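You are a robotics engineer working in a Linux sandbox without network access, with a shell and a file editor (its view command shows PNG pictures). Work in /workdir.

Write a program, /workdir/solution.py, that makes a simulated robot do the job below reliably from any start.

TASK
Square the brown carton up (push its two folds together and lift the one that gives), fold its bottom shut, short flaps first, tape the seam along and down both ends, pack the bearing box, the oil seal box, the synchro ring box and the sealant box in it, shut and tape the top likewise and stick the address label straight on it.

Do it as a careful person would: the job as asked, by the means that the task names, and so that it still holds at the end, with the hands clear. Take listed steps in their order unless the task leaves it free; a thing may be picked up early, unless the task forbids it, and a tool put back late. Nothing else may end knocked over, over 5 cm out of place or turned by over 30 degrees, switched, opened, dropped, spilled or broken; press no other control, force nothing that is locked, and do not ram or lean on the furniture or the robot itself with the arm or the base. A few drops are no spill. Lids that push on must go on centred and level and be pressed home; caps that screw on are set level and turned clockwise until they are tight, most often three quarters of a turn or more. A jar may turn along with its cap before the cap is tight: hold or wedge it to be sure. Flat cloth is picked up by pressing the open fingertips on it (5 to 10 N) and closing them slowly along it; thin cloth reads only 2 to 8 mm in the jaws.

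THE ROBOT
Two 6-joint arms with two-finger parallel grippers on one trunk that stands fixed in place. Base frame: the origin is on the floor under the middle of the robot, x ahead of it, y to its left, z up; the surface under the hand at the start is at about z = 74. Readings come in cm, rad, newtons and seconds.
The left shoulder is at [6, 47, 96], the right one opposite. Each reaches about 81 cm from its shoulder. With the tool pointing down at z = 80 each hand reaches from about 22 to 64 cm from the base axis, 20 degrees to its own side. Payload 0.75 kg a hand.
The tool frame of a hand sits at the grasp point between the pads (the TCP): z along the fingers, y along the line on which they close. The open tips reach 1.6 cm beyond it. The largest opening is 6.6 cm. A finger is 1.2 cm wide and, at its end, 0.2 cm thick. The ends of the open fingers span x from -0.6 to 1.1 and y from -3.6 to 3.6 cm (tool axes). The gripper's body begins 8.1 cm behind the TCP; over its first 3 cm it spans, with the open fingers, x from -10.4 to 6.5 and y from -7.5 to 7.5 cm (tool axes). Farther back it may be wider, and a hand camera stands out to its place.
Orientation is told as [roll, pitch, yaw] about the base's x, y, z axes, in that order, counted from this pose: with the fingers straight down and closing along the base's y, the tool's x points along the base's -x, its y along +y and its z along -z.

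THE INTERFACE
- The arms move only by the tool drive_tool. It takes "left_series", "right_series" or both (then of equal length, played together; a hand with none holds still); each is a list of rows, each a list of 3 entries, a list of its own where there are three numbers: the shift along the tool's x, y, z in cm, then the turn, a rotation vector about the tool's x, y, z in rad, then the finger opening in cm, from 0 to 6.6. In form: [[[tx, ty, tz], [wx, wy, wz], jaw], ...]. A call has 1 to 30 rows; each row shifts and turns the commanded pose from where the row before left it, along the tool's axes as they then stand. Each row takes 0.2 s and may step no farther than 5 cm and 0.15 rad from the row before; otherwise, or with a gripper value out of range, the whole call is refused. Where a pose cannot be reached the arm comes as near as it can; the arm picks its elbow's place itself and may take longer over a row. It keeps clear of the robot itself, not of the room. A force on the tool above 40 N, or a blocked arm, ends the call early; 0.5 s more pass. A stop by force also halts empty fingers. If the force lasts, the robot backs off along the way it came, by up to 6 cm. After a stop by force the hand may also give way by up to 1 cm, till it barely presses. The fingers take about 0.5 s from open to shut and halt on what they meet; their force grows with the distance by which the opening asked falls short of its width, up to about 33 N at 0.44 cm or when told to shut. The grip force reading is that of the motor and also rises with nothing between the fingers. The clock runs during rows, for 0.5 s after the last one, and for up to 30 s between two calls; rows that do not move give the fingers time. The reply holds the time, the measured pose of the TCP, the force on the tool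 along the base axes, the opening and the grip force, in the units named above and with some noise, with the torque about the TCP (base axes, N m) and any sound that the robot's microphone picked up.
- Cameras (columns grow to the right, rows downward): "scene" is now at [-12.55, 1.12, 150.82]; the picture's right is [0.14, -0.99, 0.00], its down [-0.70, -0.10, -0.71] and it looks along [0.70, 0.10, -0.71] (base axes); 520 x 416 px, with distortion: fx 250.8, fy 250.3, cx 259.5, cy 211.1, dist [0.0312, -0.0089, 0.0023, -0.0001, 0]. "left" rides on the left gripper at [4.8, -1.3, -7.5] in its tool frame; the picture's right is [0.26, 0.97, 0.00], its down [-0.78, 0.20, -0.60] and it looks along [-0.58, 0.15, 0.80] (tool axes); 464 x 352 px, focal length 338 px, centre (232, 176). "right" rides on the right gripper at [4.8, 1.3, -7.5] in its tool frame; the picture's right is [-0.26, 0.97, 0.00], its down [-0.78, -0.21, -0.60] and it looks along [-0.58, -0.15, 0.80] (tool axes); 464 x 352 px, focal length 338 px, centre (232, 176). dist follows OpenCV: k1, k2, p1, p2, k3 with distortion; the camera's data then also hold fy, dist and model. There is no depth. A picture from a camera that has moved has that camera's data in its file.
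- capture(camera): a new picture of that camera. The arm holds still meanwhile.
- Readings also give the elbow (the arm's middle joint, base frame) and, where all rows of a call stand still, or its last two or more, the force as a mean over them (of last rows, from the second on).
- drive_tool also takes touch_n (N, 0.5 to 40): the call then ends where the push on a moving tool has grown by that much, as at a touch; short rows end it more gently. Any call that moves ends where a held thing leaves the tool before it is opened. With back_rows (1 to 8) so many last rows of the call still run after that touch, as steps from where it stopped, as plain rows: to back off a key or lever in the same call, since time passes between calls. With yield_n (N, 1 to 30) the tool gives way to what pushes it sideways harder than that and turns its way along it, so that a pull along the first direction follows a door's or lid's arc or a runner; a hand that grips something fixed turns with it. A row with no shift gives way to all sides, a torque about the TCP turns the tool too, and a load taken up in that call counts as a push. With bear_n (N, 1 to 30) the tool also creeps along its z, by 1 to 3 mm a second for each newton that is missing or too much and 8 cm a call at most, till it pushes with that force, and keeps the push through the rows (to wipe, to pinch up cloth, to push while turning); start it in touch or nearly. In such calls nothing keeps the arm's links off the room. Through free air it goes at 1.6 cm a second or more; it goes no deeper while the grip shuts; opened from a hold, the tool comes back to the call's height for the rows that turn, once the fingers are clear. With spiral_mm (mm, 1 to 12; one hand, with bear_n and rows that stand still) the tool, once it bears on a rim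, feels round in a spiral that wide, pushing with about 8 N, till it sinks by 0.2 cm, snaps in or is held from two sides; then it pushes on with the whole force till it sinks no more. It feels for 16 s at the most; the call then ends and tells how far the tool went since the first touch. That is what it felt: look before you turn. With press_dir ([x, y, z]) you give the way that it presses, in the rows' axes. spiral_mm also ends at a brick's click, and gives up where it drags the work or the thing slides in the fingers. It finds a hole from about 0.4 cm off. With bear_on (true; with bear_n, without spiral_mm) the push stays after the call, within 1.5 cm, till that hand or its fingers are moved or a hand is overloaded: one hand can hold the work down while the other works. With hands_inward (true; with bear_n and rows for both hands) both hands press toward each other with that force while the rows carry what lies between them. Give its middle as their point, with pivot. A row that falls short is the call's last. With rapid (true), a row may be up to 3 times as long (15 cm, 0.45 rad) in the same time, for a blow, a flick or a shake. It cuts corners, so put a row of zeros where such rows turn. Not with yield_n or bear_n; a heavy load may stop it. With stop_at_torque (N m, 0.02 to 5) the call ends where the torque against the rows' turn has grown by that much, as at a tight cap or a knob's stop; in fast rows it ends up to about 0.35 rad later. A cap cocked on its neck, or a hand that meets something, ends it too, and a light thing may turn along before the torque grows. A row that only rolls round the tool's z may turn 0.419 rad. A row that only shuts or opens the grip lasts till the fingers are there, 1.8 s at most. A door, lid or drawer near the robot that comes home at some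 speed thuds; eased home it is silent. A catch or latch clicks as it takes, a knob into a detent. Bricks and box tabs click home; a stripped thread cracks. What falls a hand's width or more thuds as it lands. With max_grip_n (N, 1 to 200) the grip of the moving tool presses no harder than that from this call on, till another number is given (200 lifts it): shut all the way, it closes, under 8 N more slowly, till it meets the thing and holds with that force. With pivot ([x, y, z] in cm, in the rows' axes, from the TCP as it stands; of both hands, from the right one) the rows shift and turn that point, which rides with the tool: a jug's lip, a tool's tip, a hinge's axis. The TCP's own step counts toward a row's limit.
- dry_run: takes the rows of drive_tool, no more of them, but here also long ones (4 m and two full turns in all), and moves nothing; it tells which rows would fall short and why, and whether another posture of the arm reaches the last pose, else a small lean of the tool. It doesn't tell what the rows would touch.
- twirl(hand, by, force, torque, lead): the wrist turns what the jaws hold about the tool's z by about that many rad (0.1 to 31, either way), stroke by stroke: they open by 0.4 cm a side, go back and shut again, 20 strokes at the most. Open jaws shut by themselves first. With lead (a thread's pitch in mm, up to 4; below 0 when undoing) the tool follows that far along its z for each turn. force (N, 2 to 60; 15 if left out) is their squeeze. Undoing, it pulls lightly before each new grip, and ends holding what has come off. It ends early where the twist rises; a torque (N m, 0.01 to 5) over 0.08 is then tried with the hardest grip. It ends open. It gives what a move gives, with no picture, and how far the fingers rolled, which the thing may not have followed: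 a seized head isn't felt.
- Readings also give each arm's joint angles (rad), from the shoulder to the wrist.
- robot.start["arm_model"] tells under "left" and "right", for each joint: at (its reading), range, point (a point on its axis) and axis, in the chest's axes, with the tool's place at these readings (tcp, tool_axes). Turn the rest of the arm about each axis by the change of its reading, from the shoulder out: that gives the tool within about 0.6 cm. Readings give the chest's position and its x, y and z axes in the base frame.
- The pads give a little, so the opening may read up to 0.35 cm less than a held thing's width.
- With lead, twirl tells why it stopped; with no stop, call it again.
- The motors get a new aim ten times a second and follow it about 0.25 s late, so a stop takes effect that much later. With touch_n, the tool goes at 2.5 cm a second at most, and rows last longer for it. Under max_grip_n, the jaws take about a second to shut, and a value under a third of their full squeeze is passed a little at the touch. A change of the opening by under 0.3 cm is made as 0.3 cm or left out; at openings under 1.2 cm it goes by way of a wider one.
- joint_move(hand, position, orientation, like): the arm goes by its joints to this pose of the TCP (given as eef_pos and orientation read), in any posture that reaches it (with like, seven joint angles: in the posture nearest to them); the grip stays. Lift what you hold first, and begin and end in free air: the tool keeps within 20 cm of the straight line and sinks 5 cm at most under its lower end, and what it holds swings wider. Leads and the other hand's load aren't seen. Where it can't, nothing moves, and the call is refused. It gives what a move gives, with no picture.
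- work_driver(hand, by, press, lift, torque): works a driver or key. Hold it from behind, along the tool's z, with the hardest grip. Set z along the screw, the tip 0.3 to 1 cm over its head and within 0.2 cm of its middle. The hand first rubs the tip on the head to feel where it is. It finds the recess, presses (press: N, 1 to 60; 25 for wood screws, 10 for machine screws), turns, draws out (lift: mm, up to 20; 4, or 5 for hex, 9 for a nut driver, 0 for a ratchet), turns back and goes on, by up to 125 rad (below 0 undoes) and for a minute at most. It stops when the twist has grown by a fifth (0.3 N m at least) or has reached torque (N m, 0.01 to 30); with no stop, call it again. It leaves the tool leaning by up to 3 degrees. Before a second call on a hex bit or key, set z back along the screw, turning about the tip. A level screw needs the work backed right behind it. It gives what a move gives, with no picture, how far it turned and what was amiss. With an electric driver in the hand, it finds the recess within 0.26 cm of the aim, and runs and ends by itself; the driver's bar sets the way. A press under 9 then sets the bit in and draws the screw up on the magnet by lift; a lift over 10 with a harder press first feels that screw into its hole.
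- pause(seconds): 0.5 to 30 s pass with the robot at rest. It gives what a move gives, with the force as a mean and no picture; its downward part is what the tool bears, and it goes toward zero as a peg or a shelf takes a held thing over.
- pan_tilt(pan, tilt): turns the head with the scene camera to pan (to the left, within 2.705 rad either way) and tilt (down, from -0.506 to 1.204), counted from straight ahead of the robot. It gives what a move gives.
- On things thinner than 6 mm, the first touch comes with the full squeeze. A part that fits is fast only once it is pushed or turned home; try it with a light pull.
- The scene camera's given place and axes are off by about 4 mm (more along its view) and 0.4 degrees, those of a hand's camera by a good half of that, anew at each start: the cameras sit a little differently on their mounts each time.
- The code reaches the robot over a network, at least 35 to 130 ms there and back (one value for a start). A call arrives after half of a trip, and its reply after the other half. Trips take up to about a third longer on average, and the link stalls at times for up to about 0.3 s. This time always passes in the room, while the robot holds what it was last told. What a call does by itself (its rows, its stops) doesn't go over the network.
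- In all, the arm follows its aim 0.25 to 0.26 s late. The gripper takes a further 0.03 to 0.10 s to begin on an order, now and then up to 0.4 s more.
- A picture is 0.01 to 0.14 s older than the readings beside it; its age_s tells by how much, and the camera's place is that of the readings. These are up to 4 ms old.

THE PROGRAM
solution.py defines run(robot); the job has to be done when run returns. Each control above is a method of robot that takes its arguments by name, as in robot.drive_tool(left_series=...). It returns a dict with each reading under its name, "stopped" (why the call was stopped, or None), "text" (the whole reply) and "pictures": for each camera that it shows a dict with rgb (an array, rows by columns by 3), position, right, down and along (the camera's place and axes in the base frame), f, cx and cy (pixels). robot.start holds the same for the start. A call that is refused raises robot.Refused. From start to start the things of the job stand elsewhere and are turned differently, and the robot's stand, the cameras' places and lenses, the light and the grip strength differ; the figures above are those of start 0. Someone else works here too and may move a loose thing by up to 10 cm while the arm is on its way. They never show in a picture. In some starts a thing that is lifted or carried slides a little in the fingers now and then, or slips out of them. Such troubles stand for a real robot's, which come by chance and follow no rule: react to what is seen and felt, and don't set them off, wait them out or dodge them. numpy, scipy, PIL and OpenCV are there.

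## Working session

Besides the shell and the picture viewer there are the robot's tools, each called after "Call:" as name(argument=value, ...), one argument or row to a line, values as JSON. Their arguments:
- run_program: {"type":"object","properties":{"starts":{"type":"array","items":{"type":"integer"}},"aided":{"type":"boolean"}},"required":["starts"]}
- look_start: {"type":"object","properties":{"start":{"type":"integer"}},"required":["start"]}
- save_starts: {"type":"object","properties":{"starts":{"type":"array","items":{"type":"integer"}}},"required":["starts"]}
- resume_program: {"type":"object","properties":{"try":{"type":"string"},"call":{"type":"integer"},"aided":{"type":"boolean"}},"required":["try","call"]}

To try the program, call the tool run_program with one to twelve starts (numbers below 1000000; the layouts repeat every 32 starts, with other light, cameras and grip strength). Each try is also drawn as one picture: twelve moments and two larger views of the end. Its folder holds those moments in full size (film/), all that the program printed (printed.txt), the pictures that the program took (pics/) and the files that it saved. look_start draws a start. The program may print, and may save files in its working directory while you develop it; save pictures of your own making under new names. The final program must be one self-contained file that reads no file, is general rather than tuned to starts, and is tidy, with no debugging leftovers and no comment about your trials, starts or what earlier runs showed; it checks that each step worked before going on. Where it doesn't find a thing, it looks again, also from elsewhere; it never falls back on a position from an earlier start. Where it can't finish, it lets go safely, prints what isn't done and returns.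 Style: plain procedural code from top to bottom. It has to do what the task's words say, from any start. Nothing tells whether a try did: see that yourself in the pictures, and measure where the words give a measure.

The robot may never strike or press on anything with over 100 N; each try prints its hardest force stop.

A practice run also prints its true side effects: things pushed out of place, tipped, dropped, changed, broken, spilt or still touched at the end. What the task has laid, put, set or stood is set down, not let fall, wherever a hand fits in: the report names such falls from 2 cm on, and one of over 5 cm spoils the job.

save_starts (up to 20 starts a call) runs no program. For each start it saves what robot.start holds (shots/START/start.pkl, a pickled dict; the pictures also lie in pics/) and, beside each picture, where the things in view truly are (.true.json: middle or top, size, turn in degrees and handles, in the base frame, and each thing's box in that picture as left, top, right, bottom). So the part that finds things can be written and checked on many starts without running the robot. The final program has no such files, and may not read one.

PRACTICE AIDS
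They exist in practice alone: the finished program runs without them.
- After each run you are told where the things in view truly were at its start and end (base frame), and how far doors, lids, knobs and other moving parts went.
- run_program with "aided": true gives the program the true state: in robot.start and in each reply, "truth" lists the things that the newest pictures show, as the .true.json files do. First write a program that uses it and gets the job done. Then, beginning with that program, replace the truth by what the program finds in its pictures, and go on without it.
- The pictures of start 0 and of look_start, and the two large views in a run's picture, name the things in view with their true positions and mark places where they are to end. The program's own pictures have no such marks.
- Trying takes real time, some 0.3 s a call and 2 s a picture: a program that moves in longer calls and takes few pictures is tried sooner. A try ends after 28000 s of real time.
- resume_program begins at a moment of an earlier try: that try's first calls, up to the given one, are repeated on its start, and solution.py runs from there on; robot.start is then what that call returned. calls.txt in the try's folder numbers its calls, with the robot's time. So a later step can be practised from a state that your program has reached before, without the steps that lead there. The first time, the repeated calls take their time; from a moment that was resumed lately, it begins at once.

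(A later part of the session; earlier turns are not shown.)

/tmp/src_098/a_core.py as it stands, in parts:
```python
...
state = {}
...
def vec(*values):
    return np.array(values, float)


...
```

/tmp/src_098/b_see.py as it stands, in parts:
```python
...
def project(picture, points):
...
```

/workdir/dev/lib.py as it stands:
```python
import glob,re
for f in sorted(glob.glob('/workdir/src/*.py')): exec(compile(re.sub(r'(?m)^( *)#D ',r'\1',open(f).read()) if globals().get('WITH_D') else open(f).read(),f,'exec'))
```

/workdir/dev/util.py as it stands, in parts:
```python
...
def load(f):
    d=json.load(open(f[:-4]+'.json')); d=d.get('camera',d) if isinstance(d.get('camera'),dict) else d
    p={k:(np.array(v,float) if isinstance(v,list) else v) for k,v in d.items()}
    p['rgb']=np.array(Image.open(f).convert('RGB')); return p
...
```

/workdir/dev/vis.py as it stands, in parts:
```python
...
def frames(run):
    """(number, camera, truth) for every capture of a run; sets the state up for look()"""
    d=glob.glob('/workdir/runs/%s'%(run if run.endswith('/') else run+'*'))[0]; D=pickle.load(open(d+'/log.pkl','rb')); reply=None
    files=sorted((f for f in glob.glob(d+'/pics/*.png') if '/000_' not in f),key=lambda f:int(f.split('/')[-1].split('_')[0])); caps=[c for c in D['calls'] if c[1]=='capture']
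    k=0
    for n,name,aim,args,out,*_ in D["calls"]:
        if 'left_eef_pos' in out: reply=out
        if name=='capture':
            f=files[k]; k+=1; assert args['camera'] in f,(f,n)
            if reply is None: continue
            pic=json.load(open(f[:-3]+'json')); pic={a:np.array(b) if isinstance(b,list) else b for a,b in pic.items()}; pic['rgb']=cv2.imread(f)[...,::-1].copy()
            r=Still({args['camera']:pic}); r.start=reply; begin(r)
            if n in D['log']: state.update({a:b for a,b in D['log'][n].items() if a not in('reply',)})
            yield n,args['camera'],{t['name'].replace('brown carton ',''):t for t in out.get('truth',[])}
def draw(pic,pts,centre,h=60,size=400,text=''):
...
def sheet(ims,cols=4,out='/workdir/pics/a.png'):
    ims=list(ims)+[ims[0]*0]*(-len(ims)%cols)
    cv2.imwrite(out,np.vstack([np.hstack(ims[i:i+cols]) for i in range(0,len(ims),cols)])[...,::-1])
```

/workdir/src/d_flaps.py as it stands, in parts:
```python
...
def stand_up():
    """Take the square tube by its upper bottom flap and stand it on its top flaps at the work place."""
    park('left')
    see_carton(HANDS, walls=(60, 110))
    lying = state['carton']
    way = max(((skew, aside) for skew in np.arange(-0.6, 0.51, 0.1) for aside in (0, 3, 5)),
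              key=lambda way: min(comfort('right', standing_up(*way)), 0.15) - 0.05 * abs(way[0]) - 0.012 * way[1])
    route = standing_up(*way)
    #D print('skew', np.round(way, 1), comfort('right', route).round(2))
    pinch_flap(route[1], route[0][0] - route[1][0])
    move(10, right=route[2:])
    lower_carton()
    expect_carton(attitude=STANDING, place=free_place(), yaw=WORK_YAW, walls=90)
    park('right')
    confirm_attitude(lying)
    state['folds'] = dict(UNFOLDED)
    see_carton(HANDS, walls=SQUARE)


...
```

View /workdir/pics/a.png

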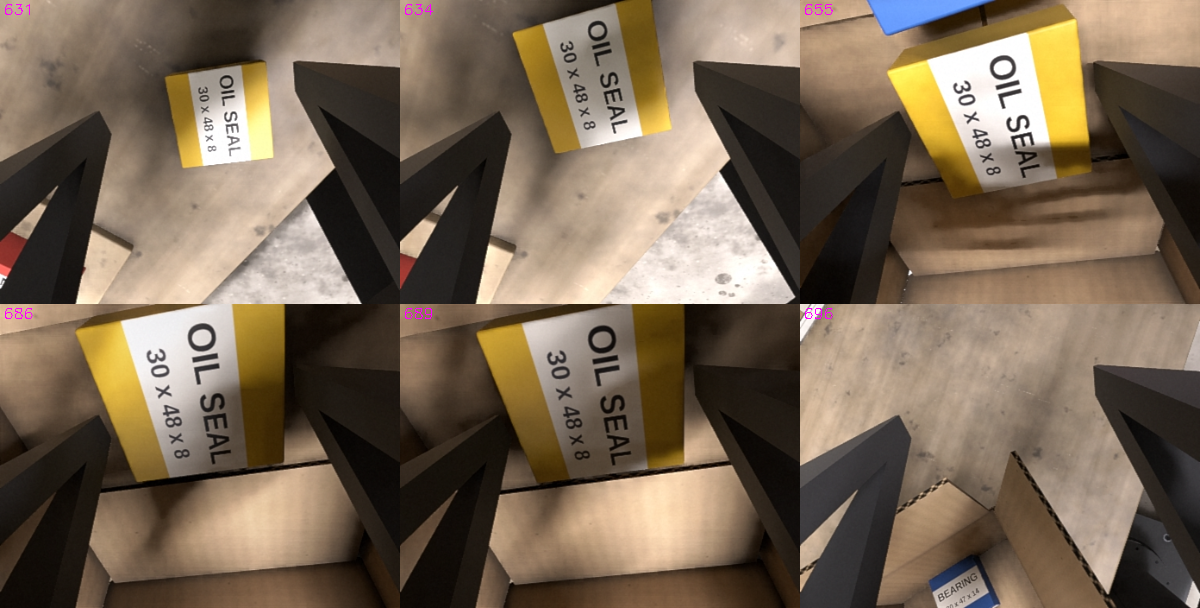

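```bash
cd /workdir; python3 - <<'E'
exec(open('/workdir/dev/vis.py').read())
ims=[]
for n,cam,T in frames('098_start117'):
    if n>640 and cam=='scene':
        p=state['robot'].pics[cam]; im=cv2.resize(p['rgb'][90:400,120:520],(600,465)); cv2.putText(im,str(n),(3,14),0,.5,(255,0,255),1); ims.append(im)
        print(n,{k:(t['centre'],t.get('tilt')) for k,t in T.items() if 'wall' in k or k=='brown carton'})
print(len(ims)); sheet(ims[1:5],2)
D=pickle.load(open('runs/098_start117/log.pkl','rb'))
for c in D['calls']:
    if 648<=c[0]<=654:
        o=c[4]
        T={t['name']:t for t in o.get('truth',[])}
        print(c[0],o['right_contact_force'],{k.replace('brown carton ',''):(t['centre'],t.get('angle',t.get('value'))) for k,t in T.items() if 'top flap' in k})
E
```

```text
643 {'brown carton': ([37.4, -14.8, 79.5], 91), 'left wall': ([27.2, -23.7, 79.4], None), 'right wall': ([49.4, -21.2, 79.4], None), 'back wall': ([39.2, -30.0, 79.2], None)}
647 {'brown carton': ([37.4, -14.8, 79.5], 91), 'back wall': ([39.2, -30.0, 79.2], None), 'left wall': ([27.2, -23.7, 79.4], None), 'right wall': ([49.4, -21.2, 79.4], None)}
656 {'brown carton': ([37.3, -14.5, 96.8], 85), 'back wall': ([38.8, -29.8, 98.1], None), 'left wall': ([27.0, -23.2, 97.6], None), 'right wall': ([49.2, -21.1, 97.3], None)}
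657 {'brown carton': ([37.3, -14.5, 96.8], 85), 'back wall': ([38.9, -29.8, 98.1], None), 'left wall': ([27.0, -23.2, 97.6], None), 'right wall': ([49.2, -21.1, 97.3], None)}
683 {'brown carton': ([29.3, -42.6, 109.0], 88), 'back wall': ([28.8, -57.9, 109.7], None), 'left wall': ([19.0, -50.1, 104.4], None), 'right wall': ([39.0, -50.4, 114.3], None)}
694 {'brown carton': ([27.8, -11.1, 82.8], 88)}
697 {'brown carton': ([27.8, -11.1, 82.8], 88), 'left wall': ([40.8, -11.5, 78.9], None), 'back wall': ([37.4, 0.9, 83.3], None), 'right wall': ([24.4, 1.3, 87.2], None)}
700 {'brown carton': ([27.8, -11.1, 82.8], 88)}
702 {'brown carton': ([27.8, -11.1, 82.8], 88)}
704 {'brown carton': ([27.8, -11.1, 82.8], 88)}
10
648 [0.8, 1.6, 3.1] {'back top flap': ([39.3, -31.2, 88.0], None), 'front top flap': ([37.2, -13.1, 87.9], None), 'left top flap': ([27.2, -23.8, 87.8], None), 'right top flap': ([49.5, -21.3, 87.8], None)}
649 [1.8, 1.0, 3.2] {'front top flap': ([37.2, -13.1, 87.9], None), 'back top flap': ([39.3, -31.2, 88.0], None), 'left top flap': ([27.2, -23.8, 87.8], None), 'right top flap': ([49.5, -21.3, 87.8], None)}
650 [1.5, 0.1, 3.5] {'front top flap': ([37.2, -12.7, 87.7], None), 'back top flap': ([39.3, -30.7, 88.2], None), 'left top flap': ([27.2, -23.4, 87.9], None), 'right top flap': ([49.4, -20.9, 87.9], None)}
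651 [1.4, 0.1, 4.1] {'back top flap': ([39.3, -30.3, 88.6], None), 'front top flap': ([37.1, -12.4, 87.6], None), 'left top flap': ([27.2, -23.0, 88.0], None), 'right top flap': ([49.4, -20.5, 88.0], None)}
652 [-2.7, -4.1, 14.3] {'back top flap': ([39.3, -30.4, 88.6], None), 'front top flap': ([37.1, -12.4, 87.6], None), 'left top flap': ([27.2, -23.0, 88.0], None), 'right top flap': ([49.4, -20.5, 88.0], None)}
653 [-3.2, -5.6, 13.9] {'back top flap': ([39.3, -30.4, 88.5], None), 'front top flap': ([37.1, -12.4, 87.6], None), 'left top flap': ([27.2, -23.1, 88.0], None), 'right top flap': ([49.4, -20.5, 88.0], None)}
654 [1.4, 0.9, -7.6] {'back top flap': ([39.0, -30.0, 106.9], None), 'front top flap': ([37.2, -12.0, 105.0], None), 'left top flap': ([27.0, -22.5, 106.0], None), 'right top flap': ([49.3, -20.3, 105.7], None)}
```

View /workdir/pics/a.png

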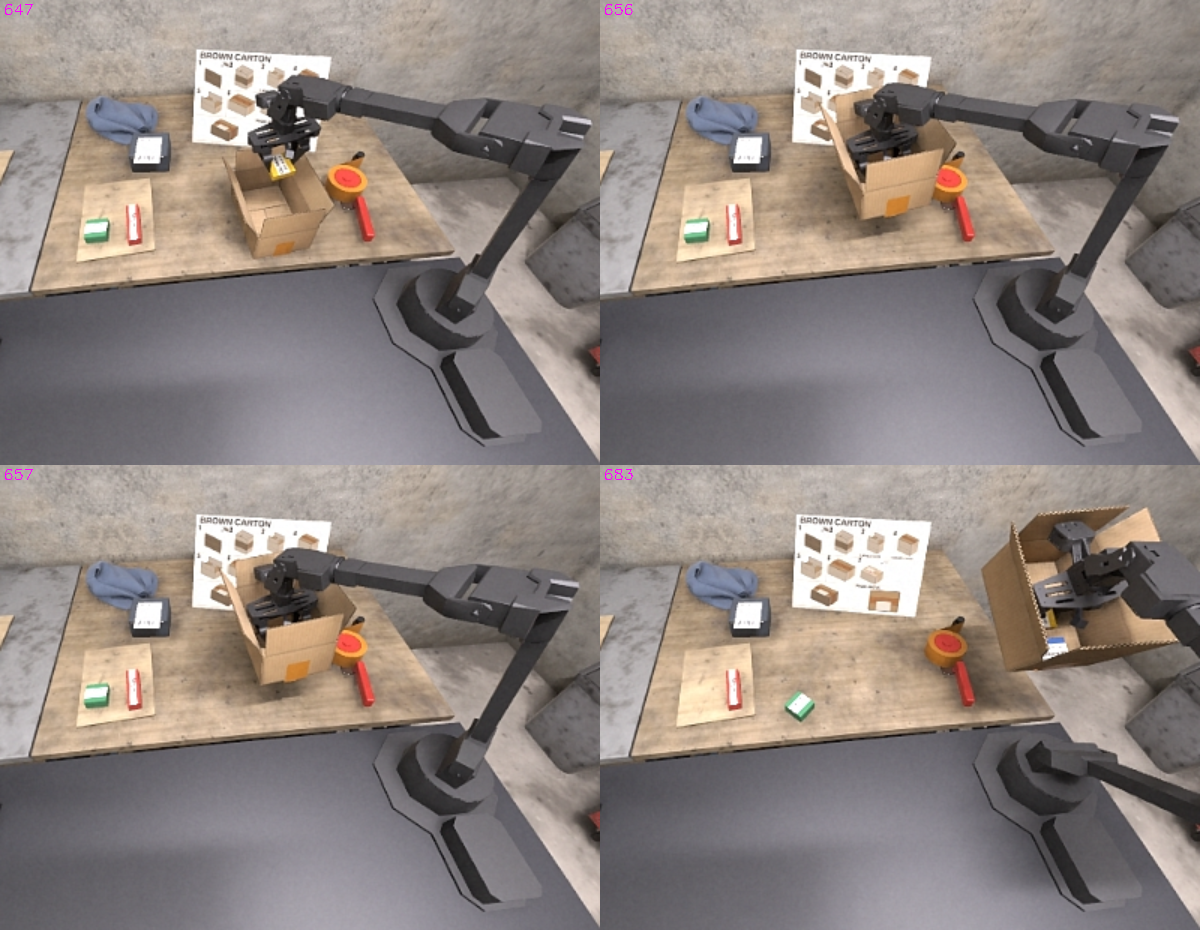

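```bash
cd /workdir; cat > /tmp/t46.py <<'E'
import pickle,numpy as np,glob,sys
H={'bearing box':2.2,'oil seal box':2.0,'synchro ring box':3.0}
for run in sys.argv[1:]:
  for d in sorted(glob.glob('/workdir/runs/%s_start*'%run)):
    try: D=pickle.load(open(d+'/log.pkl','rb'))
    except Exception: continue
    prev=None; row=[]; hist=[]
    for c in D['calls']:
        o=c[4]
        if 'right_eef_pos' not in o: continue
        T={t['name']:t for t in o.get('truth',[])}
        if prev and 4.8<prev[0]['right_finger_gap']<5.8 and o['right_finger_gap']>6.2 and o['right_eef_pos'][2]<80:
            for n,h in H.items():
                t=prev[1].get(n)
                if t and np.hypot(*np.subtract(t['centre'][:2],o['right_eef_pos'][:2]))<3:
                    w=[k for k in T if 'top flap' in k and k in hist[-5]]
                    mv=max([np.linalg.norm(np.subtract(T[k]['centre'],hist[-5][k]['centre'])) for k in w if 'left' in k or 'right' in k] or [9])
                    row.append('%s z%.1f up%.1f t%2d mv%.1f F%2.0f'%(n[:3],prev[0]['right_eef_pos'][2],t['centre'][2]-74.45-h/2,t.get('tilt') or 0,mv,prev[0]['right_contact_force'][2]))
        prev=(o,T); hist.append(T)
    if row: print(d[-7:],' | '.join(row))
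E
python3 /tmp/t46.py 095 097 098
```

```text
start67 bea z77.3 up0.2 t 1 mv0.1 F19 | oil z77.2 up0.0 t 2 mv0.2 F11 | syn z77.4 up0.5 t 3 mv0.0 F12
start68 bea z77.4 up0.4 t 2 mv0.4 F20 | oil z77.1 up0.1 t 5 mv0.1 F10 | syn z77.2 up0.3 t 2 mv0.0 F10
start70 bea z77.1 up0.2 t 0 mv0.3 F16 | oil z76.9 up0.3 t 1 mv0.6 F11 | syn z77.3 up0.2 t 0 mv0.3 F18
start72 bea z77.2 up0.4 t 2 mv0.0 F15 | oil z77.0 up0.2 t 6 mv0.1 F 7
start74 bea z77.2 up0.4 t 2 mv0.1 F15 | oil z76.9 up0.3 t 9 mv0.1 F 8 | syn z77.2 up0.6 t 6 mv0.0 F10
start75 bea z76.9 up0.4 t 1 mv0.1 F 8 | oil z76.9 up0.2 t 7 mv0.1 F 5 | syn z77.9 up0.2 t 0 mv0.1 F30
start78 bea z77.2 up0.6 t 2 mv0.2 F17 | oil z77.0 up0.6 t 5 mv0.2 F 7 | syn z77.3 up0.5 t 2 mv0.1 F10
start79 bea z77.1 up0.4 t 1 mv0.1 F16 | oil z77.1 up0.1 t 5 mv0.4 F13 | syn z77.3 up0.2 t 1 mv0.1 F15
start88 bea z77.0 up0.4 t 2 mv0.0 F 4 | oil z77.1 up0.2 t 7 mv0.4 F14 | syn z77.2 up0.5 t 3 mv0.1 F 9
start90 bea z77.4 up0.7 t 2 mv0.2 F26
tart103 bea z77.7 up0.5 t 3 mv0.2 F10 | oil z77.5 up0.5 t 9 mv0.1 F16 | syn z77.2 up0.3 t 1 mv0.4 F 5
tart113 bea z77.0 up0.4 t 2 mv0.2 F 3 | oil z77.0 up0.2 t 2 mv0.4 F 7 | syn z77.2 up0.3 t 1 mv0.4 F 7
tart115 bea z77.3 up0.7 t 6 mv0.3 F10 | oil z77.0 up0.6 t 7 mv0.3 F 8 | syn z77.3 up0.5 t 3 mv0.2 F11
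tart118 bea z77.2 up0.4 t 2 mv0.6 F 7 | oil z76.9 up0.2 t 7 mv0.9 F 4 | syn z77.4 up0.5 t 2 mv0.2 F 7
tart121 bea z77.5 up0.4 t 3 mv0.3 F14 | oil z77.3 up0.6 t11 mv0.4 F11 | syn z77.3 up0.5 t 5 mv0.3 F10
tart125 bea z77.2 up0.4 t 1 mv0.3 F 8 | oil z77.0 up0.3 t 7 mv0.4 F 7 | syn z77.3 up0.3 t 2 mv0.3 F10
tart126 bea z77.2 up0.5 t 2 mv0.1 F10
tart109 bea z77.6 up0.6 t 6 mv0.3 F 9 | oil z77.3 up0.8 t 6 mv0.2 F12 | syn z77.0 up0.5 t 4 mv0.3 F 4
tart117 bea z77.8 up1.0 t 2 mv0.7 F14 | oil z77.5 up0.8 t12 mv0.8 F14
tart123 bea z77.2 up0.2 t 1 mv0.3 F16 | oil z77.3 up0.5 t 9 mv0.1 F10 | syn z77.4 up0.8 t12 mv0.1 F10
tart125 bea z77.2 up0.4 t 2 mv0.5 F12 | oil z77.2 up0.2 t 6 mv0.4 F 8 | syn z77.2 up0.3 t 2 mv0.2 F 7
tart126 bea z77.2 up0.4 t 1 mv0.1 F 8 | oil z77.0 up0.2 t 2 mv0.1 F 5 | syn z77.2 up0.3 t 1 mv0.0 F 5
tart128 bea z77.2 up0.4 t 2 mv0.1 F 4 | oil z77.2 up0.3 t 3 mv0.4 F11 | syn z77.1 up0.5 t 1 mv0.3 F 5
tart129 bea z77.1 up0.4 t 4 mv0.4 F 6 | oil z77.6 up0.6 t 7 mv0.6 F 4 | syn z77.3 up0.5 t 2 mv0.4 F 8
tart130 bea z77.1 up0.4 t 3 mv0.6 F 6 | oil z77.1 up0.5 t 2 mv0.7 F 4 | syn z77.3 up0.5 t 6 mv0.4 F 9
start90 bea z77.6 up1.0 t 0 mv0.4 F 8 | oil z77.5 up1.0 t 1 mv0.3 F 8 | syn z77.5 up0.5 t 5 mv0.1 F14
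```

```bash
cd /workdir; F="^MARK 12" W=190 N=45 dev/o.sh 98 128; sed -n 1,215p src/d_flaps.py
```

```text
== 128
MARK 12 shutting and taping its top call 940 t 1151 cpu 52
#942 SAW [37.6 -22.3] yaw 2 0.43 walls 92 right -18 far -3 left -26 near 3 | c [37.9 -22.4 79.2] yaw 1 th 90 bB90 bT-16 fT-27
#945 SAW [37.7 -22.3] yaw 1 0.42 | c [37.9 -22.4 79.2] yaw 1 th 90 bB90 bT-16 fT-27 lB90
#948 pinch r tip [37.9 -30.8 87] miss [0 0.1 -0.2] [0 0 -1] trim [0.1 0.1 0] F [1 0 2] gap 0.26 q [0.3 0.1 2.1 0.4 0.9 0]
#958 straighten c [41.4 -11.4 79.2] yaw 4 th 90 bB90 bT10 fB90 fT19 l [38.9 -5.3 90] r [41.6 -18.3 86.9]
#964 SAW [41.1 -11.2] yaw 5 0.41 walls 92 right 0 far -4 left 6 near 3 | c [41.4 -11.4 79.2] yaw 4 th 90 bT2
#968 SAW [41.1 -11.2] yaw 5 0.40 | c [41.4 -11.4 79.2] yaw 4 th 90 bT2 fB90 fT4 lB90 rB90
#975 out c [41.4 -11.4 79.3] yaw 5 th 90 bT2 fB90 fT-3 lB90 rB90 l [33.9 -6.2 92.1] r [54.3 -6 92.2]
#984 deep c [41.4 -11.4 79.2] yaw 4 th 90 bB90 bT2 fB90 fT-4 rB90 rT122 l [34 -6.1 92.1] r [48.1 -10.4 81.6]
#989 SAW [41.1 -11.3] yaw 4 0.44 walls 92 right 0 far 6 left -2 near 3 | c [41.4 -11.4 79.2] yaw 4 th 90 bT2
Once more, as the finger has missed the far short flap
#992 SAW [41.1 -11.4] yaw 5 0.42 walls 92 right 2 far 6 left -2 near 3 | c [41.4 -11.4 79.2] yaw 5 th 90 bT2
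#995 SAW [41.1 -11.4] yaw 4 0.43 | c [41.4 -11.5 79.2] yaw 4 th 90 bT2 fB90 fT-4 lB90 rB90 rT62
#1002 out c [41.4 -11.5 79.3] yaw 4 th 90 bT2 fB90 fT-2 lB90 rB90 rT62 l [34 -6.4 92.1] r [54.2 -5.9 92]
#1011 deep c [41.4 -11.4 79.2] yaw 4 th 90 bB90 bT2 fB90 fT-3 rB90 rT118 l [34 -6.3 92.1] r [47.9 -10.2 81.9]
#1016 SAW [41.2 -11.4] yaw 5 0.42 walls 92 right 2 far 6 left -2 near 3 | c [41.4 -11.4 79.2] yaw 4 th 90 bT2
Once more, as the finger has missed the far short flap
#1019 SAW [41.1 -11.4] yaw 5 0.42 walls 92 right 2 far 6 left -2 near 3 | c [41.4 -11.4 79.2] yaw 5 th 90 bT2
#1022 SAW [41.2 -11.5] yaw 4 0.43 | c [41.4 -11.5 79.2] yaw 4 th 90 bT2 fB90 fT-4 lB90 rB90 rT64
#1029 out c [41.4 -11.5 79.3] yaw 4 th 90 bT2 fB90 fT-3 lB90 rB90 rT64 l [34.1 -6.3 92.1] r [54.2 -6 92.3]
#1038 deep c [41.4 -11.4 79.2] yaw 4 th 90 bB90 bT2 fB90 fT-4 rB90 rT120 l [34.1 -6.2 92.1] r [48 -10.4 81.7]
#1043 SAW [41.1 -11.4] yaw 5 0.42 walls 92 right 2 far 6 left -2 near 3 | c [41.4 -11.4 79.2] yaw 4 th 90 bT2
Once more, as the finger has missed the far short flap
#1046 SAW [41.2 -11.4] yaw 5 0.42 walls 92 right 2 far 6 left -2 near 3 | c [41.4 -11.4 79.2] yaw 5 th 90 bT2
#1049 SAW [41.2 -11.4] yaw 4 0.43 | c [41.4 -11.5 79.2] yaw 4 th 90 bT2 fB90 fT-4 lB90 rB90 rT65
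#1056 out c [41.4 -11.5 79.3] yaw 4 th 90 bT2 fB90 fT-3 lB90 rB90 rT65 l [34.2 -6.2 92.1] r [54.2 -6 92.1]
#1065 deep c [41.4 -11.4 79.2] yaw 4 th 90 bB90 bT2 fB90 fT-4 rB90 rT120 l [34.2 -6.2 92.1] r [48.1 -10.3 81.8]
#1070 SAW [41 -11.4] yaw 5 0.42 walls 90 right 2 far 6 left -2 near 3 | c [41.4 -11.4 79.2] yaw 4 th 90 bT2
Once more, as the finger has missed the far short flap
#1073 SAW [41.1 -11.4] yaw 5 0.42 walls 92 right 2 far 6 left -2 near 3 | c [41.4 -11.4 79.2] yaw 5 th 90 bT2
#1076 SAW [41.1 -11.4] yaw 4 0.43 | c [41.4 -11.5 79.2] yaw 4 th 90 bT2 fB90 fT-4 lB90 rB90 rT67
#1083 out c [41.4 -11.5 79.3] yaw 4 th 90 bT2 fB90 fT-3 lB90 rB90 rT67 l [34.1 -6.3 92.1] r [54.2 -6 92.3]
#1092 deep c [41.4 -11.4 79.3] yaw 4 th 90 bB90 bT2 fB90 fT-3 rB90 rT120 l [34.1 -6.2 92.1] r [48 -10.3 81.7]
#1097 SAW [41 -11.4] yaw 5 0.43 walls 92 right 2 far 6 left -2 near 3 | c [41.4 -11.5 79.3] yaw 4 th 90 bT2
Stopped, as the finger has missed the far short flap 


# ---------------------------------------------------------------- standing the carton up and turning it over
# A standing carton is given by its middle and by f, the level direction of its length, away from the robot.
# state['folds'] has, for each upper flap, the range of angles in which it can stand after what was done to it.

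SQUARE = (72, 108)
HOLDING = (-4, 1.1)
CLAMP_OVERLAP = 4.9
UNFOLDED = {name: (-9, 9) for name in FLAP_NAMES}


def pinch_flap(pose, approach, opening=5.0):
    """Come up to a flap's edge with the right hand and take hold of it."""
    p, R = pose
    travel('right', (p + approach, R, opening))
    confirm_carton()
    steer('right', [(p + 0.7 * approach, R), pose])
    set_jaw('right', 0)
    #D rep('pinch', 'right')


def lower_carton():
    """Let the carton, which hangs in the right hand about 1.5 cm over the table, down till it stands, and let go."""
    correct('right')
    p, R = state['goal']['right']
    feel_table('right', (p - 1.5 * UP, R), (0.8,))
    #D brief('down', 'right')
    set_jaw('right', 4.0)
    move(right=shifted('right', 7 * UP))


def standing_up(skew, aside):
    """Poses that come up to the lying tube's upper bottom flap, so far askew and aside from its middle, and stand
    the tube at the work place."""
    A, u, angle = tube_pose()
    v, reach, place = np.cross(UP, u), HEIGHT / 2 + FLAP, free_place()
    axes = lambda share: tilted(v, 1.3 * (1 - share), -np.pi / 2) @ turn((0, 1, 0), skew)
    grip = (WIDTH * np.sin(angle) + 1.5 * CARD) * UP + (WIDTH * np.cos(angle) - aside) * u - (2 * reach - 1.9) * v
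    edge, turning = A + LENGTH / 2 * u + reach * v, place - vec(1, 7, 0)
    route = [(edge + grip - 6.5 * axes(0)[:, 2], axes(0))]
    for share in np.linspace(0, 1, 7):
        pivot = edge + share * (turning - (WIDTH / 2 + CARD) * v - edge) + 1.5 * min(1, 2 * share) * UP
        route.append((pivot + turn(-u, share * np.pi / 2) @ grip, axes(share)))
    p, R = route[-1]
    for share in np.linspace(0, 1, 7)[1:]:
        Q = turn(UP, min(1, 1.2 * share) * (WORK_YAW - np.pi / 2 - bearing(v)))
        route.append((turning + share ** 4 * (place - turning) + Q @ (p - turning), Q @ R))
    return route


def stand_up():
    """Take the square tube by its upper bottom flap and stand it on its top flaps at the work place."""
    park('left')
    see_carton(HANDS, walls=(60, 110))
    lying = state['carton']
    way = max(((skew, aside) for skew in np.arange(-0.6, 0.51, 0.1) for aside in (0, 3, 5)),
              key=lambda way: min(comfort('right', standing_up(*way)), 0.15) - 0.05 * abs(way[0]) - 0.012 * way[1])
    route = standing_up(*way)
    #D print('skew', np.round(way, 1), comfort('right', route).round(2))
    pinch_flap(route[1], route[0][0] - route[1][0])
    move(10, right=route[2:])
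    lower_carton()
    expect_carton(attitude=STANDING, place=free_place(), yaw=WORK_YAW, walls=90)
    park('right')
    confirm_attitude(lying)
    state['folds'] = dict(UNFOLDED)
    see_carton(HANDS, walls=SQUARE)


def clamping(hand, middle, f, out, ahead, up, roll):
    """An open hand, level, with its fingertips so far out from a long wall of the standing carton."""
    toward = -SIDE[hand] * np.cross(UP, f)
    R = frame(toward, np.cross(UP, toward)) @ turn(UP, -SIDE[hand] * np.radians(roll)) @ turn((0, 1, 0), 0.07)
    return tip_at(middle + (1.3 + up) * UP + (ahead - 3.3) * f - (WIDTH / 2 + CARD + out) * toward, R, OPEN)


def tip_on_end():
    """Lift the carton between both hands and set it on its far end, with the open top toward the robot."""
    def both(speed, out, *place):
        trims = dict(state['trim'])
        for share in (1.0, 0.85, 0.7):
            if not move(speed, **{hand: clamping(hand, middle, f, max(out, share * out), *place) for hand in HANDS}):
                break
            state['trim'].update(trims)
        for hand in HANDS:
            correct(hand, [np.cross(UP, f)], 0.7)
        #D brief(str((round(out, 1),) + place), *HANDS)

    see_carton(HANDS)
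    (middle, f), standing = carton_pose(), state['carton']
    ahead = np.clip(49.5 - middle[0], 5, 10)
    apart = lambda: (tip('left') - tip('right')) @ np.cross(UP, f)
    for hand in HANDS:
        travel(hand, clamping(hand, middle, f, 4, 0, 6, 0))
    confirm_carton()
    both(10, 3, 0, 0, 0)
    both(10, 0.3, 0, 0, 0)
    state['trim']['left'][:3] += UP - 1.5 * f
    state['trim']['right'][:3] -= 0.7 * f
    both(5, -1.8, 0, 0, 0)
    clamp = np.clip((apart() - CLAMP_OVERLAP - WIDTH - 2 * CARD) / 2, -2.8, -1.6)
    for place in ((0, 0, 0), (0, 2.5, 0), (0, 5, 0), (0, 8, 0), (ahead / 2, 8, 45), *((ahead, up, 90) for up in (6, 2, -0.3, -1))):
        both(5, clamp, *place)
        if apart() < WIDTH - 1.5:
            break
    for hand in HANDS:
        state['trim'][hand] *= 0.5
    for speed, out, up in ((5, 0, 0.5), (8, 4, 2), (12, 4, 16)):
        both(speed, out, place[0], max(up, place[1]), place[2])
    expect_carton(attitude=ON_END, place=state['carton']['place'] + (ahead - 4) * f, lower=90, **dict.fromkeys(FLAP_NAMES, 0))
    confirm_attitude(standing)
    see_carton(HANDS)


def rolling_upright(tilt, place):
    """Poses that come up to the right flap of the carton on its end, at a tilt, and roll it on to its bottom at a place."""
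    middle, f = carton_pose()
    n, R = np.cross(UP, f), tilted(f, tilt)
    grip = middle - (HEIGHT / 2 + FLAP - 1.9) * f - (WIDTH + CARD) / 2 * n
    edge = level(middle) + (HEIGHT / 2 + CARD) * f + TABLE * UP
    route = [(grip - 6.5 * R[:, 2], R)]
    for share in np.linspace(0, 1, 7):
        Q = turn(UP, -share * bearing(f)) @ turn(n, share * np.pi / 2)
        pivot = edge + share * (place - (LENGTH / 2 + CARD) * heading(0) - edge) + 1.5 * min(1, 3 * share) * UP
        route.append((pivot + Q @ (grip - edge), Q @ R))
    return route


def set_upright():
    """Take the carton, which stands on its end, by its right flap and roll it on to its bottom."""
    room = lambda route: clearance('right', joints_for('right', *route[0]), ['robot base'])[0]
    see_carton(HANDS)
    on_end, place = state['carton'], np.maximum(free_place(packing=True), (0, -24, 0))
    route = max((rolling_upright(tilt, place) for tilt in (1.22, 1.1, 0.98)),
                key=lambda route: min(comfort('right', route), 0.05 * room(route), 0.06))
    #D print('tilt %.2f comfort %.2f' % (np.arccos(-route[0][1][2, 2]), comfort('right', route)))
    pinch_flap(route[1], route[0][0] - route[1][0])
    move(10, right=route[2:])
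    lower_carton()
    expect_carton(attitude=STANDING, place=place, yaw=0.0)
    confirm_attitude(on_end)
    state['folds'] = dict(UNFOLDED)
    see_carton(HANDS)


def slide_carton(place, yaw, straighten=False):
    """Take the open carton by its right flap and slide it to a place. Long flaps that lean out can be straightened
    meanwhile."""
    def holding(middle, f, degrees):
        R = turn(f, -np.radians(degrees)) @ tilted(f, 0.0)
        return middle - (WIDTH + CARD) / 2 * np.cross(UP, f) + HEIGHT / 2 * UP - (FLAP - 3.0) * R[:, 2], R

    (middle, f), start = carton_pose(), state['carton']['right']
    fold = max(0.0, -0.5 * start) if straighten else start
    p, R = holding(middle, f, start)
    pinch_flap((p, R), -8 * R[:, 2], OPEN)
    p, R = holding(level(place) + middle[2] * UP, heading(yaw - state['slide error']), fold)
    steer('right', [(p, R)] * 2, 6)
    expect_carton(place=place, yaw=yaw, right=0.0 if straighten else start)
    if straighten and state['carton']['left'] < -12:
        straighten_left_flap()
    set_jaw('right', 5.0)
    move(right=shifted('right', -8 * R[:, 2]))
    see_flaps()
    state['slide error'] = np.clip(state['slide error'] + 0.6 * (state['carton']['yaw'] - yaw), -0.1, 0.1)


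# ---------------------------------------------------------------- folding the flaps

def on_long_flap(hand, middle, f, degrees, press, along, lead=2.3, radius=FLAP, tilt=None):
    """Shut fingers lying over a long flap's edge (or, with no lead, on its face) at a fold angle. They lie the
    flatter, the more the flap leans out. Far out, the left ones lie askew for reach."""
    out, angle = SIDE[hand] * np.cross(UP, f), np.radians(degrees)
    tilt = tilt or np.interp(degrees, (-20, 0, 45, 90), (1.42, 1.25, 1.12, 1.04))
    R = tilted(-out, tilt) @ turn((1, 0, 0), -0.2 * (hand == 'left' and along > 0))
    edge = (middle + along * f + (WIDTH / 2 - radius * np.sin(angle) + CARD * np.cos(angle)) * out
            + (HEIGHT / 2 + radius * np.cos(angle) + CARD * np.sin(angle) - press) * UP)
    return tip_at(edge + lead * (R[:, 2] - 0.3 * R[:, 0]) - 0.6 * R[:, 0], R, 0.0)


def straighten_left_flap():
    """Push the left flap, which leans out, so far in that it springs back to upright."""
    start, (middle, f) = state['carton']['left'], carton_pose()
    face = lambda degrees: on_long_flap('left', middle, f, degrees, 0, -2, 0, 5.0)
    p, R, _ = face(start)
    outside = (p + 3.5 * np.cross(UP, f), R, 0.0)
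    travel('left', outside)
    steer('left', [outside] + [face(share * start) for share in (1, 0.4, -0.2, -0.7, -0.7)], 6)
    #D brief('straighten', *HANDS)
    state['trim']['left'][:2] = 0
    move(8, left=outside)
    expect_carton(left=-3)


def pin_left_wall(along, right_pose):
    """Bring the right hand to a pose, and press the left on the left flap's edge, with that flap leaning out a little.
    Returns the flap's angle."""
    start = state['carton']['left']
    lean = np.clip(start, -14, -4)
    pin = lambda degrees, press: on_long_flap('left', *carton_pose(), degrees, press, along)
    travel('left', pin(start, -4.5))
    travel('right', right_pose)
    confirm_carton()
    steer('left', [pin(start, -2.5), pin(start, -1.2)])
    state['trim']['left'][:3] += 0.3 * np.cross(UP, carton_pose()[1])
    steer('left', [pin(start, 0.8), pin(lean, 1.8), pin(lean, 1.8)], 5, [UP])
    return lean


def crease_short_flap(name):
    """Push a short flap far in, so that it springs back only part of the way. The left hand pins the left wall,
    and the push begins near that wall, as it would shear the carton farther out."""
    middle, f = carton_pose()
    end, n = 1 if name == 'far' else -1, np.cross(UP, f)
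```

```bash
cd /workdir; sed -n 215,357p src/d_flaps.py; grep -n "def see_flaps" -A40 src/b_see.py; grep -n "def fit_carton" -A48 src/b_see.py;  grep -n "def carton_model\|def carton_edges" -A45 src/b_see.py
```

```text
    end, n = 1 if name == 'far' else -1, np.cross(UP, f)
    hinge = middle + end * (LENGTH / 2) * f + (HEIGHT / 2 - CARD) * UP

    def at(inward, up):
        tilt = np.interp(inward, (-2.1, 3.2), (0.68, 0.45)) if name == 'far' else np.interp(up, (-2, 3, 9, 12), (0.28, 0.42, 0.42, 0.2))
        aside = np.interp(up, (-0.5, 3.6), (0.5, 4.3))
        return tip_at(hinge - end * inward * f + aside * n + up * UP, tilted(end * f, tilt, end * np.pi / 2), 0.0)

    pin_left_wall(-6.5 * end, at(-2.6, 10.2))
    steer('right', [at(-2.6, 9.3), at(-2.6, 8.3)], 12)
    #D brief('out', *HANDS)
    for inward, up in ((-2.2, 6.4 - 0.3 * end), (0, 6.0 - 0.3 * end), (1.8, 5.0), (3.2, 3.8), (4.2, 2.5), (4.6, 1), (4.5, -0.7),
                       (4.2, -2.2), (4.1, -2.6)):
        steer('right', [at(inward, up)])
        if tip('right')[2] > hinge[2] + up + 2.0:
            break
    #D brief('deep', *HANDS)
    deep = tip('right')[2] < hinge[2] - 0.5
    state['trim']['right'][2] = 0
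    move(right=[shifted('right', (4 - up) * UP), at(4 + 1.5 * end, 11.7)] if deep else shifted('right', (11 - up) * UP))
    move(left=shifted('left', 6.5 * UP))
    state['folds'][name] = (-15, 78)
    need(deep, 'the %s short flap does not go in' % name)
    expect_carton(**{name: 60})
    see_flaps()
    need(state['carton'][name] > 12, 'the finger has missed the %s short flap' % name)
    state['folds'][name] = (48, 78)
    see_flaps()


def tuck_short_flaps():
    """Hold both short flaps down with the open right hand while the left folds its long flap over them. Where the
    far finger has landed too near the hinge to push its flap down, it tries nearer to the edge."""
    middle, f = carton_pose()
    top = middle + HEIGHT / 2 * UP
    holding = lambda up, far: tip_at(top + far * f - 1.6 * np.cross(UP, f) + up * UP - 3.45 * R[:, 1], R, OPEN)
    for askew in np.arange(0.1, 0.41, 0.03):
        R = tilted(heading(bearing(f) + askew), 0.62, np.pi / 2)
        if 0 < joints_for('right', *holding(-1.5, 5.2)[:2])[5] < 3.0:
            break
    left = lambda degrees, press, along: on_long_flap('left', middle, f, degrees, press, along)
    reached = lambda degrees, along: slack('left', *left(degrees, 2, along)[:2]) > 0.02
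    along = next((s for s in (6.5, 6.0, 5.5) if reached(50, s)), 5.0)
    lean = pin_left_wall(along, holding(12, 6.2))
    for far in (6.2, 5.2):
        state['trim']['right'][:] = 0
        steer('right', [holding(8, far), holding(5.5, far)])
        steer('right', [holding(3.3, far), holding(1.5, far - 0.7), holding(-0.3, far - 0.9)], 5)
        held = bear_down('right', holding(-0.5, far - 0.9))
        #D brief('hold', *HANDS)
        if held:
            break
    angles = [a for a in np.linspace(lean, 50, 7)[1:] if a < 25 or reached(a, along)]
    move(5, left=[left(a, 2, along) for a in angles])
    #D brief('left %.0f at %.1f' % (angles[-1], along), *HANDS)
    move(8, right=holding(16, 5))
    along = next((s for s in np.arange(along, -4, -1.0) if reached(90, s)), -4.0)
    move(5, left=[left(a, 2, along) for a in np.linspace(angles[-1], 90, 6)])
    #D brief('down at %.1f' % along, *HANDS)
    move(8, left=[left(70, 0, along), left(55, -2, along), left(45, -5, along)])
    state['folds'].update(left=(-15, 57), far=(48, 90), near=(48, 90))
    expect_carton(left=42, far=87, near=84)


def close_long_flaps():
    """Fold the right long flap while the left hand steadies the carton by the other, just clear of its way. Then
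    fold the left one, whose finger ends holding both."""
    start, ajar = state['carton']['right'], np.clip(state['carton']['left'], 30, 46)
    left = lambda degrees, press: on_long_flap('left', *carton_pose(), degrees, press, *HOLDING)
    edge = lambda degrees, press: on_long_flap('right', *carton_pose(), degrees, press, 4, np.interp(degrees, (0, 45), (2.0, 1.2)))
    face = lambda degrees, press: on_long_flap('right', *carton_pose(), degrees, press, 4, 0, 5.6)
    travel('left', left(ajar, -4.5))
    travel('right', edge(start, -5))
    confirm_carton()
    steer('left', [left(ajar, -3), left(ajar, -2)])
    steer('right', [edge(start, -3), edge(start, -1.5)])
    state['folds'].update(left=(27, 90), right=(-30, 90))
    move(5, left=[left(ajar, 0), left(max(ajar + 2, 45), 0.5)], right=[edge(start, 0), edge(start + 4, 1.1)])
    #D brief('steady', *HANDS)
    for angles in np.linspace(start, 90, 7)[1:].reshape(3, 2):
        move(5, right=[edge(a, 1.5) for a in angles])
        correct('right', [UP], 0.6)
    #D brief('right', *HANDS)
    folded = tip('right')[2] < carton_pose()[0][2] + HEIGHT / 2 + 3.3
    need(not move(8, right=[edge(70, 0), edge(55, -2), edge(50, -4.5), face(47, -4.5)]), 'the right hand is caught')
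    need(folded, 'the right long flap does not fold')
    correct('right')
    expect_carton(right=45, left=max(ajar + 4, 47))
    see_carton()
    move(5, right=[face(47, -2), face(47, 0.5), face(60, 1.2), face(75, 1.4), face(90, 1.4)])
    #D brief('face', *HANDS)
    steer('left', [left(ajar, -2.5), left(ajar, -2)])
    expect_carton(right=88, left=ajar)
    see_carton()
    steer('left', [left(ajar, -1.2)])
    for places in (((ajar, 0.8), (52, 1.5)), ((62, 2), (74, 2.2)), ((82, 2.6), (90, 3.2))):
        move(5, left=[left(*place) for place in places])
        correct('left', [UP], 0.6)
    #D brief('both', *HANDS)
    move(8, right=face(90, -8))
    press_down('left')
    #D brief('held', 'left')
    expect_carton(left=88, right=88, far=90, near=90)


def see_flaps():
    """Look at the carton with both hands out of view. Short flaps that lie flat show that a long one holds them."""
    for hand in HANDS:
        park(hand)
    see_carton(HANDS, walls=SQUARE, **state['folds'])
    if min(state['carton']['far'], state['carton']['near']) > 72 and state['carton']['left'] < 25:
        see_carton(HANDS, left=(27, 57))


def bring_to_work_place(yaw=WORK_YAW):
    """While its right flap stands, slide the carton to the work place by it, and bend the long flaps upright."""
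    for _ in range(2):
        carton = state['carton']
        off = carton['place'] - free_place()
        astray = np.linalg.norm(off) > 2.5 or off @ heading(0.6) > 1.2 or not -0.1 < carton['yaw'] - yaw < 0.13
        if carton['right'] < -8 or (astray or carton['left'] < -12) and carton['right'] < 25:
            slide_carton(free_place(), yaw, straighten=True)


def fold_flaps():
    """Shut the upper flaps, the short ones first; the left hand stays on the long ones."""
    see_flaps()
    if state['carton']['left'] < 25:
        for name in ('far', 'near'):
            if state['folds'][name][0] < 40:
                bring_to_work_place()
                crease_short_flap(name)
        bring_to_work_place()
        tuck_short_flaps()
        see_flaps()
        if state['carton']['left'] < 25:
            state['folds'].update(far=(30, 78), near=(30, 78))
            raise Again('the short flaps do not stay under the long one')
    bring_to_work_place(2 * WORK_YAW)
    close_long_flaps()
    see_carton(right=(46, 90))
    need(state['carton']['right'] > 70, 'the long flaps do not stay shut')
    expect_carton(right=88)
300:def fit_carton(picture, carton, ranges, reach, swing):
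301-    """Fit the carton's place and yaw, and those angles of its shape that have ranges to be sought in."""
302-    def merit(trial):
303-        faces = trial['place'] + carton_faces(trial) @ turn(UP, trial['yaw']).T
304-        on_edges, in_view = agreement(picture, *outline(faces, picture['position'], 1.5))
305-        return on_edges[0] - 0.2 * in_view
306-
307-    for step in (1.0, 0.5):
308-        place, yaw, share = fit_place(picture, rigid(carton_faces(carton), 1.5), carton['place'], carton['yaw'],
309-                                      reach, swing, step)
310-        carton = dict(carton, place=place, yaw=yaw, share=share)
311-        for name, (low, high) in ranges.items():
312-            angles = np.arange(low, high + 1, 3.0) if step == 1 else np.clip(carton[name] + vec(-3, -1.5, 0, 1.5, 3), low, high)
313-            carton = max((dict(carton, **{name: angle}) for angle in angles), key=merit)
314-        reach, swing = 1.0, 0.04
315-    return carton
316-
317-
318-def find_carton(picture, ranges, reach=11.0, swing=0.45):
319-    """The carton as expected, or moved by up to reach and swing; or None."""
320-    expected = state['carton']
321-    guesses = [expected]
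322-    if 'walls' in ranges and expected['attitude'][2, 2] == 0:
323-        guesses += [dict(expected, walls=angle) for angle in np.arange(ranges['walls'][0] + 2, ranges['walls'][1], 16)
324-                    if abs(angle - expected['walls']) > 10]
325-    best = fit_carton(picture, expected, ranges, 2.0, 0.08)
326-    for guess in guesses:
327-        if best['share'] > 0.38 and guess is not expected:
328-            break
329-        best = max(best, fit_carton(picture, guess, ranges, reach, swing), key=lambda fit: fit['share'] + 0.02 * (fit is best))
330-    #D saw(best, ranges)
331-    return best if best['share'] > 0.27 else None
332-
333-
334-def note_carton(carton):
335-    state['carton'] = carton
336-    corners, Q = carton_faces(carton).reshape(-1, 3), turn(UP, carton['yaw'])
337-    state['obstacles']['carton'] = (carton['place'] + Q @ (corners.max(0) + corners.min(0)) / 2, Q, np.ptp(corners, axis=0) + 1)
338-
339-
340-def expect_carton(**changes):
341-    note_carton(dict(state['carton'], **changes))
342-
343-
344-def see_carton(free_hands=(), **ranges):
345-    note_carton(seek('the carton', lambda picture: find_carton(picture, ranges), free_hands))
346-
347-
348-def confirm_carton():
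```

```bash
cd /workdir; python3 - <<'E'
exec(open('/workdir/dev/vis.py').read())
ims=[]
for n,cam,T in frames('098_start128'):
    if n in (964,989,1016):
        p=state['robot'].pics[cam]; c=vec(41.4,-11.4,86)
        u,v=project(p,c).astype(int); im=cv2.resize(p['rgb'][v-55:v+45,u-50:u+50],(400,400),interpolation=cv2.INTER_CUBIC); cv2.putText(im,str(n),(3,14),0,.5,(255,0,255),1); ims.append(im)
sheet(ims,3)
E
```

```text
(no output)
```

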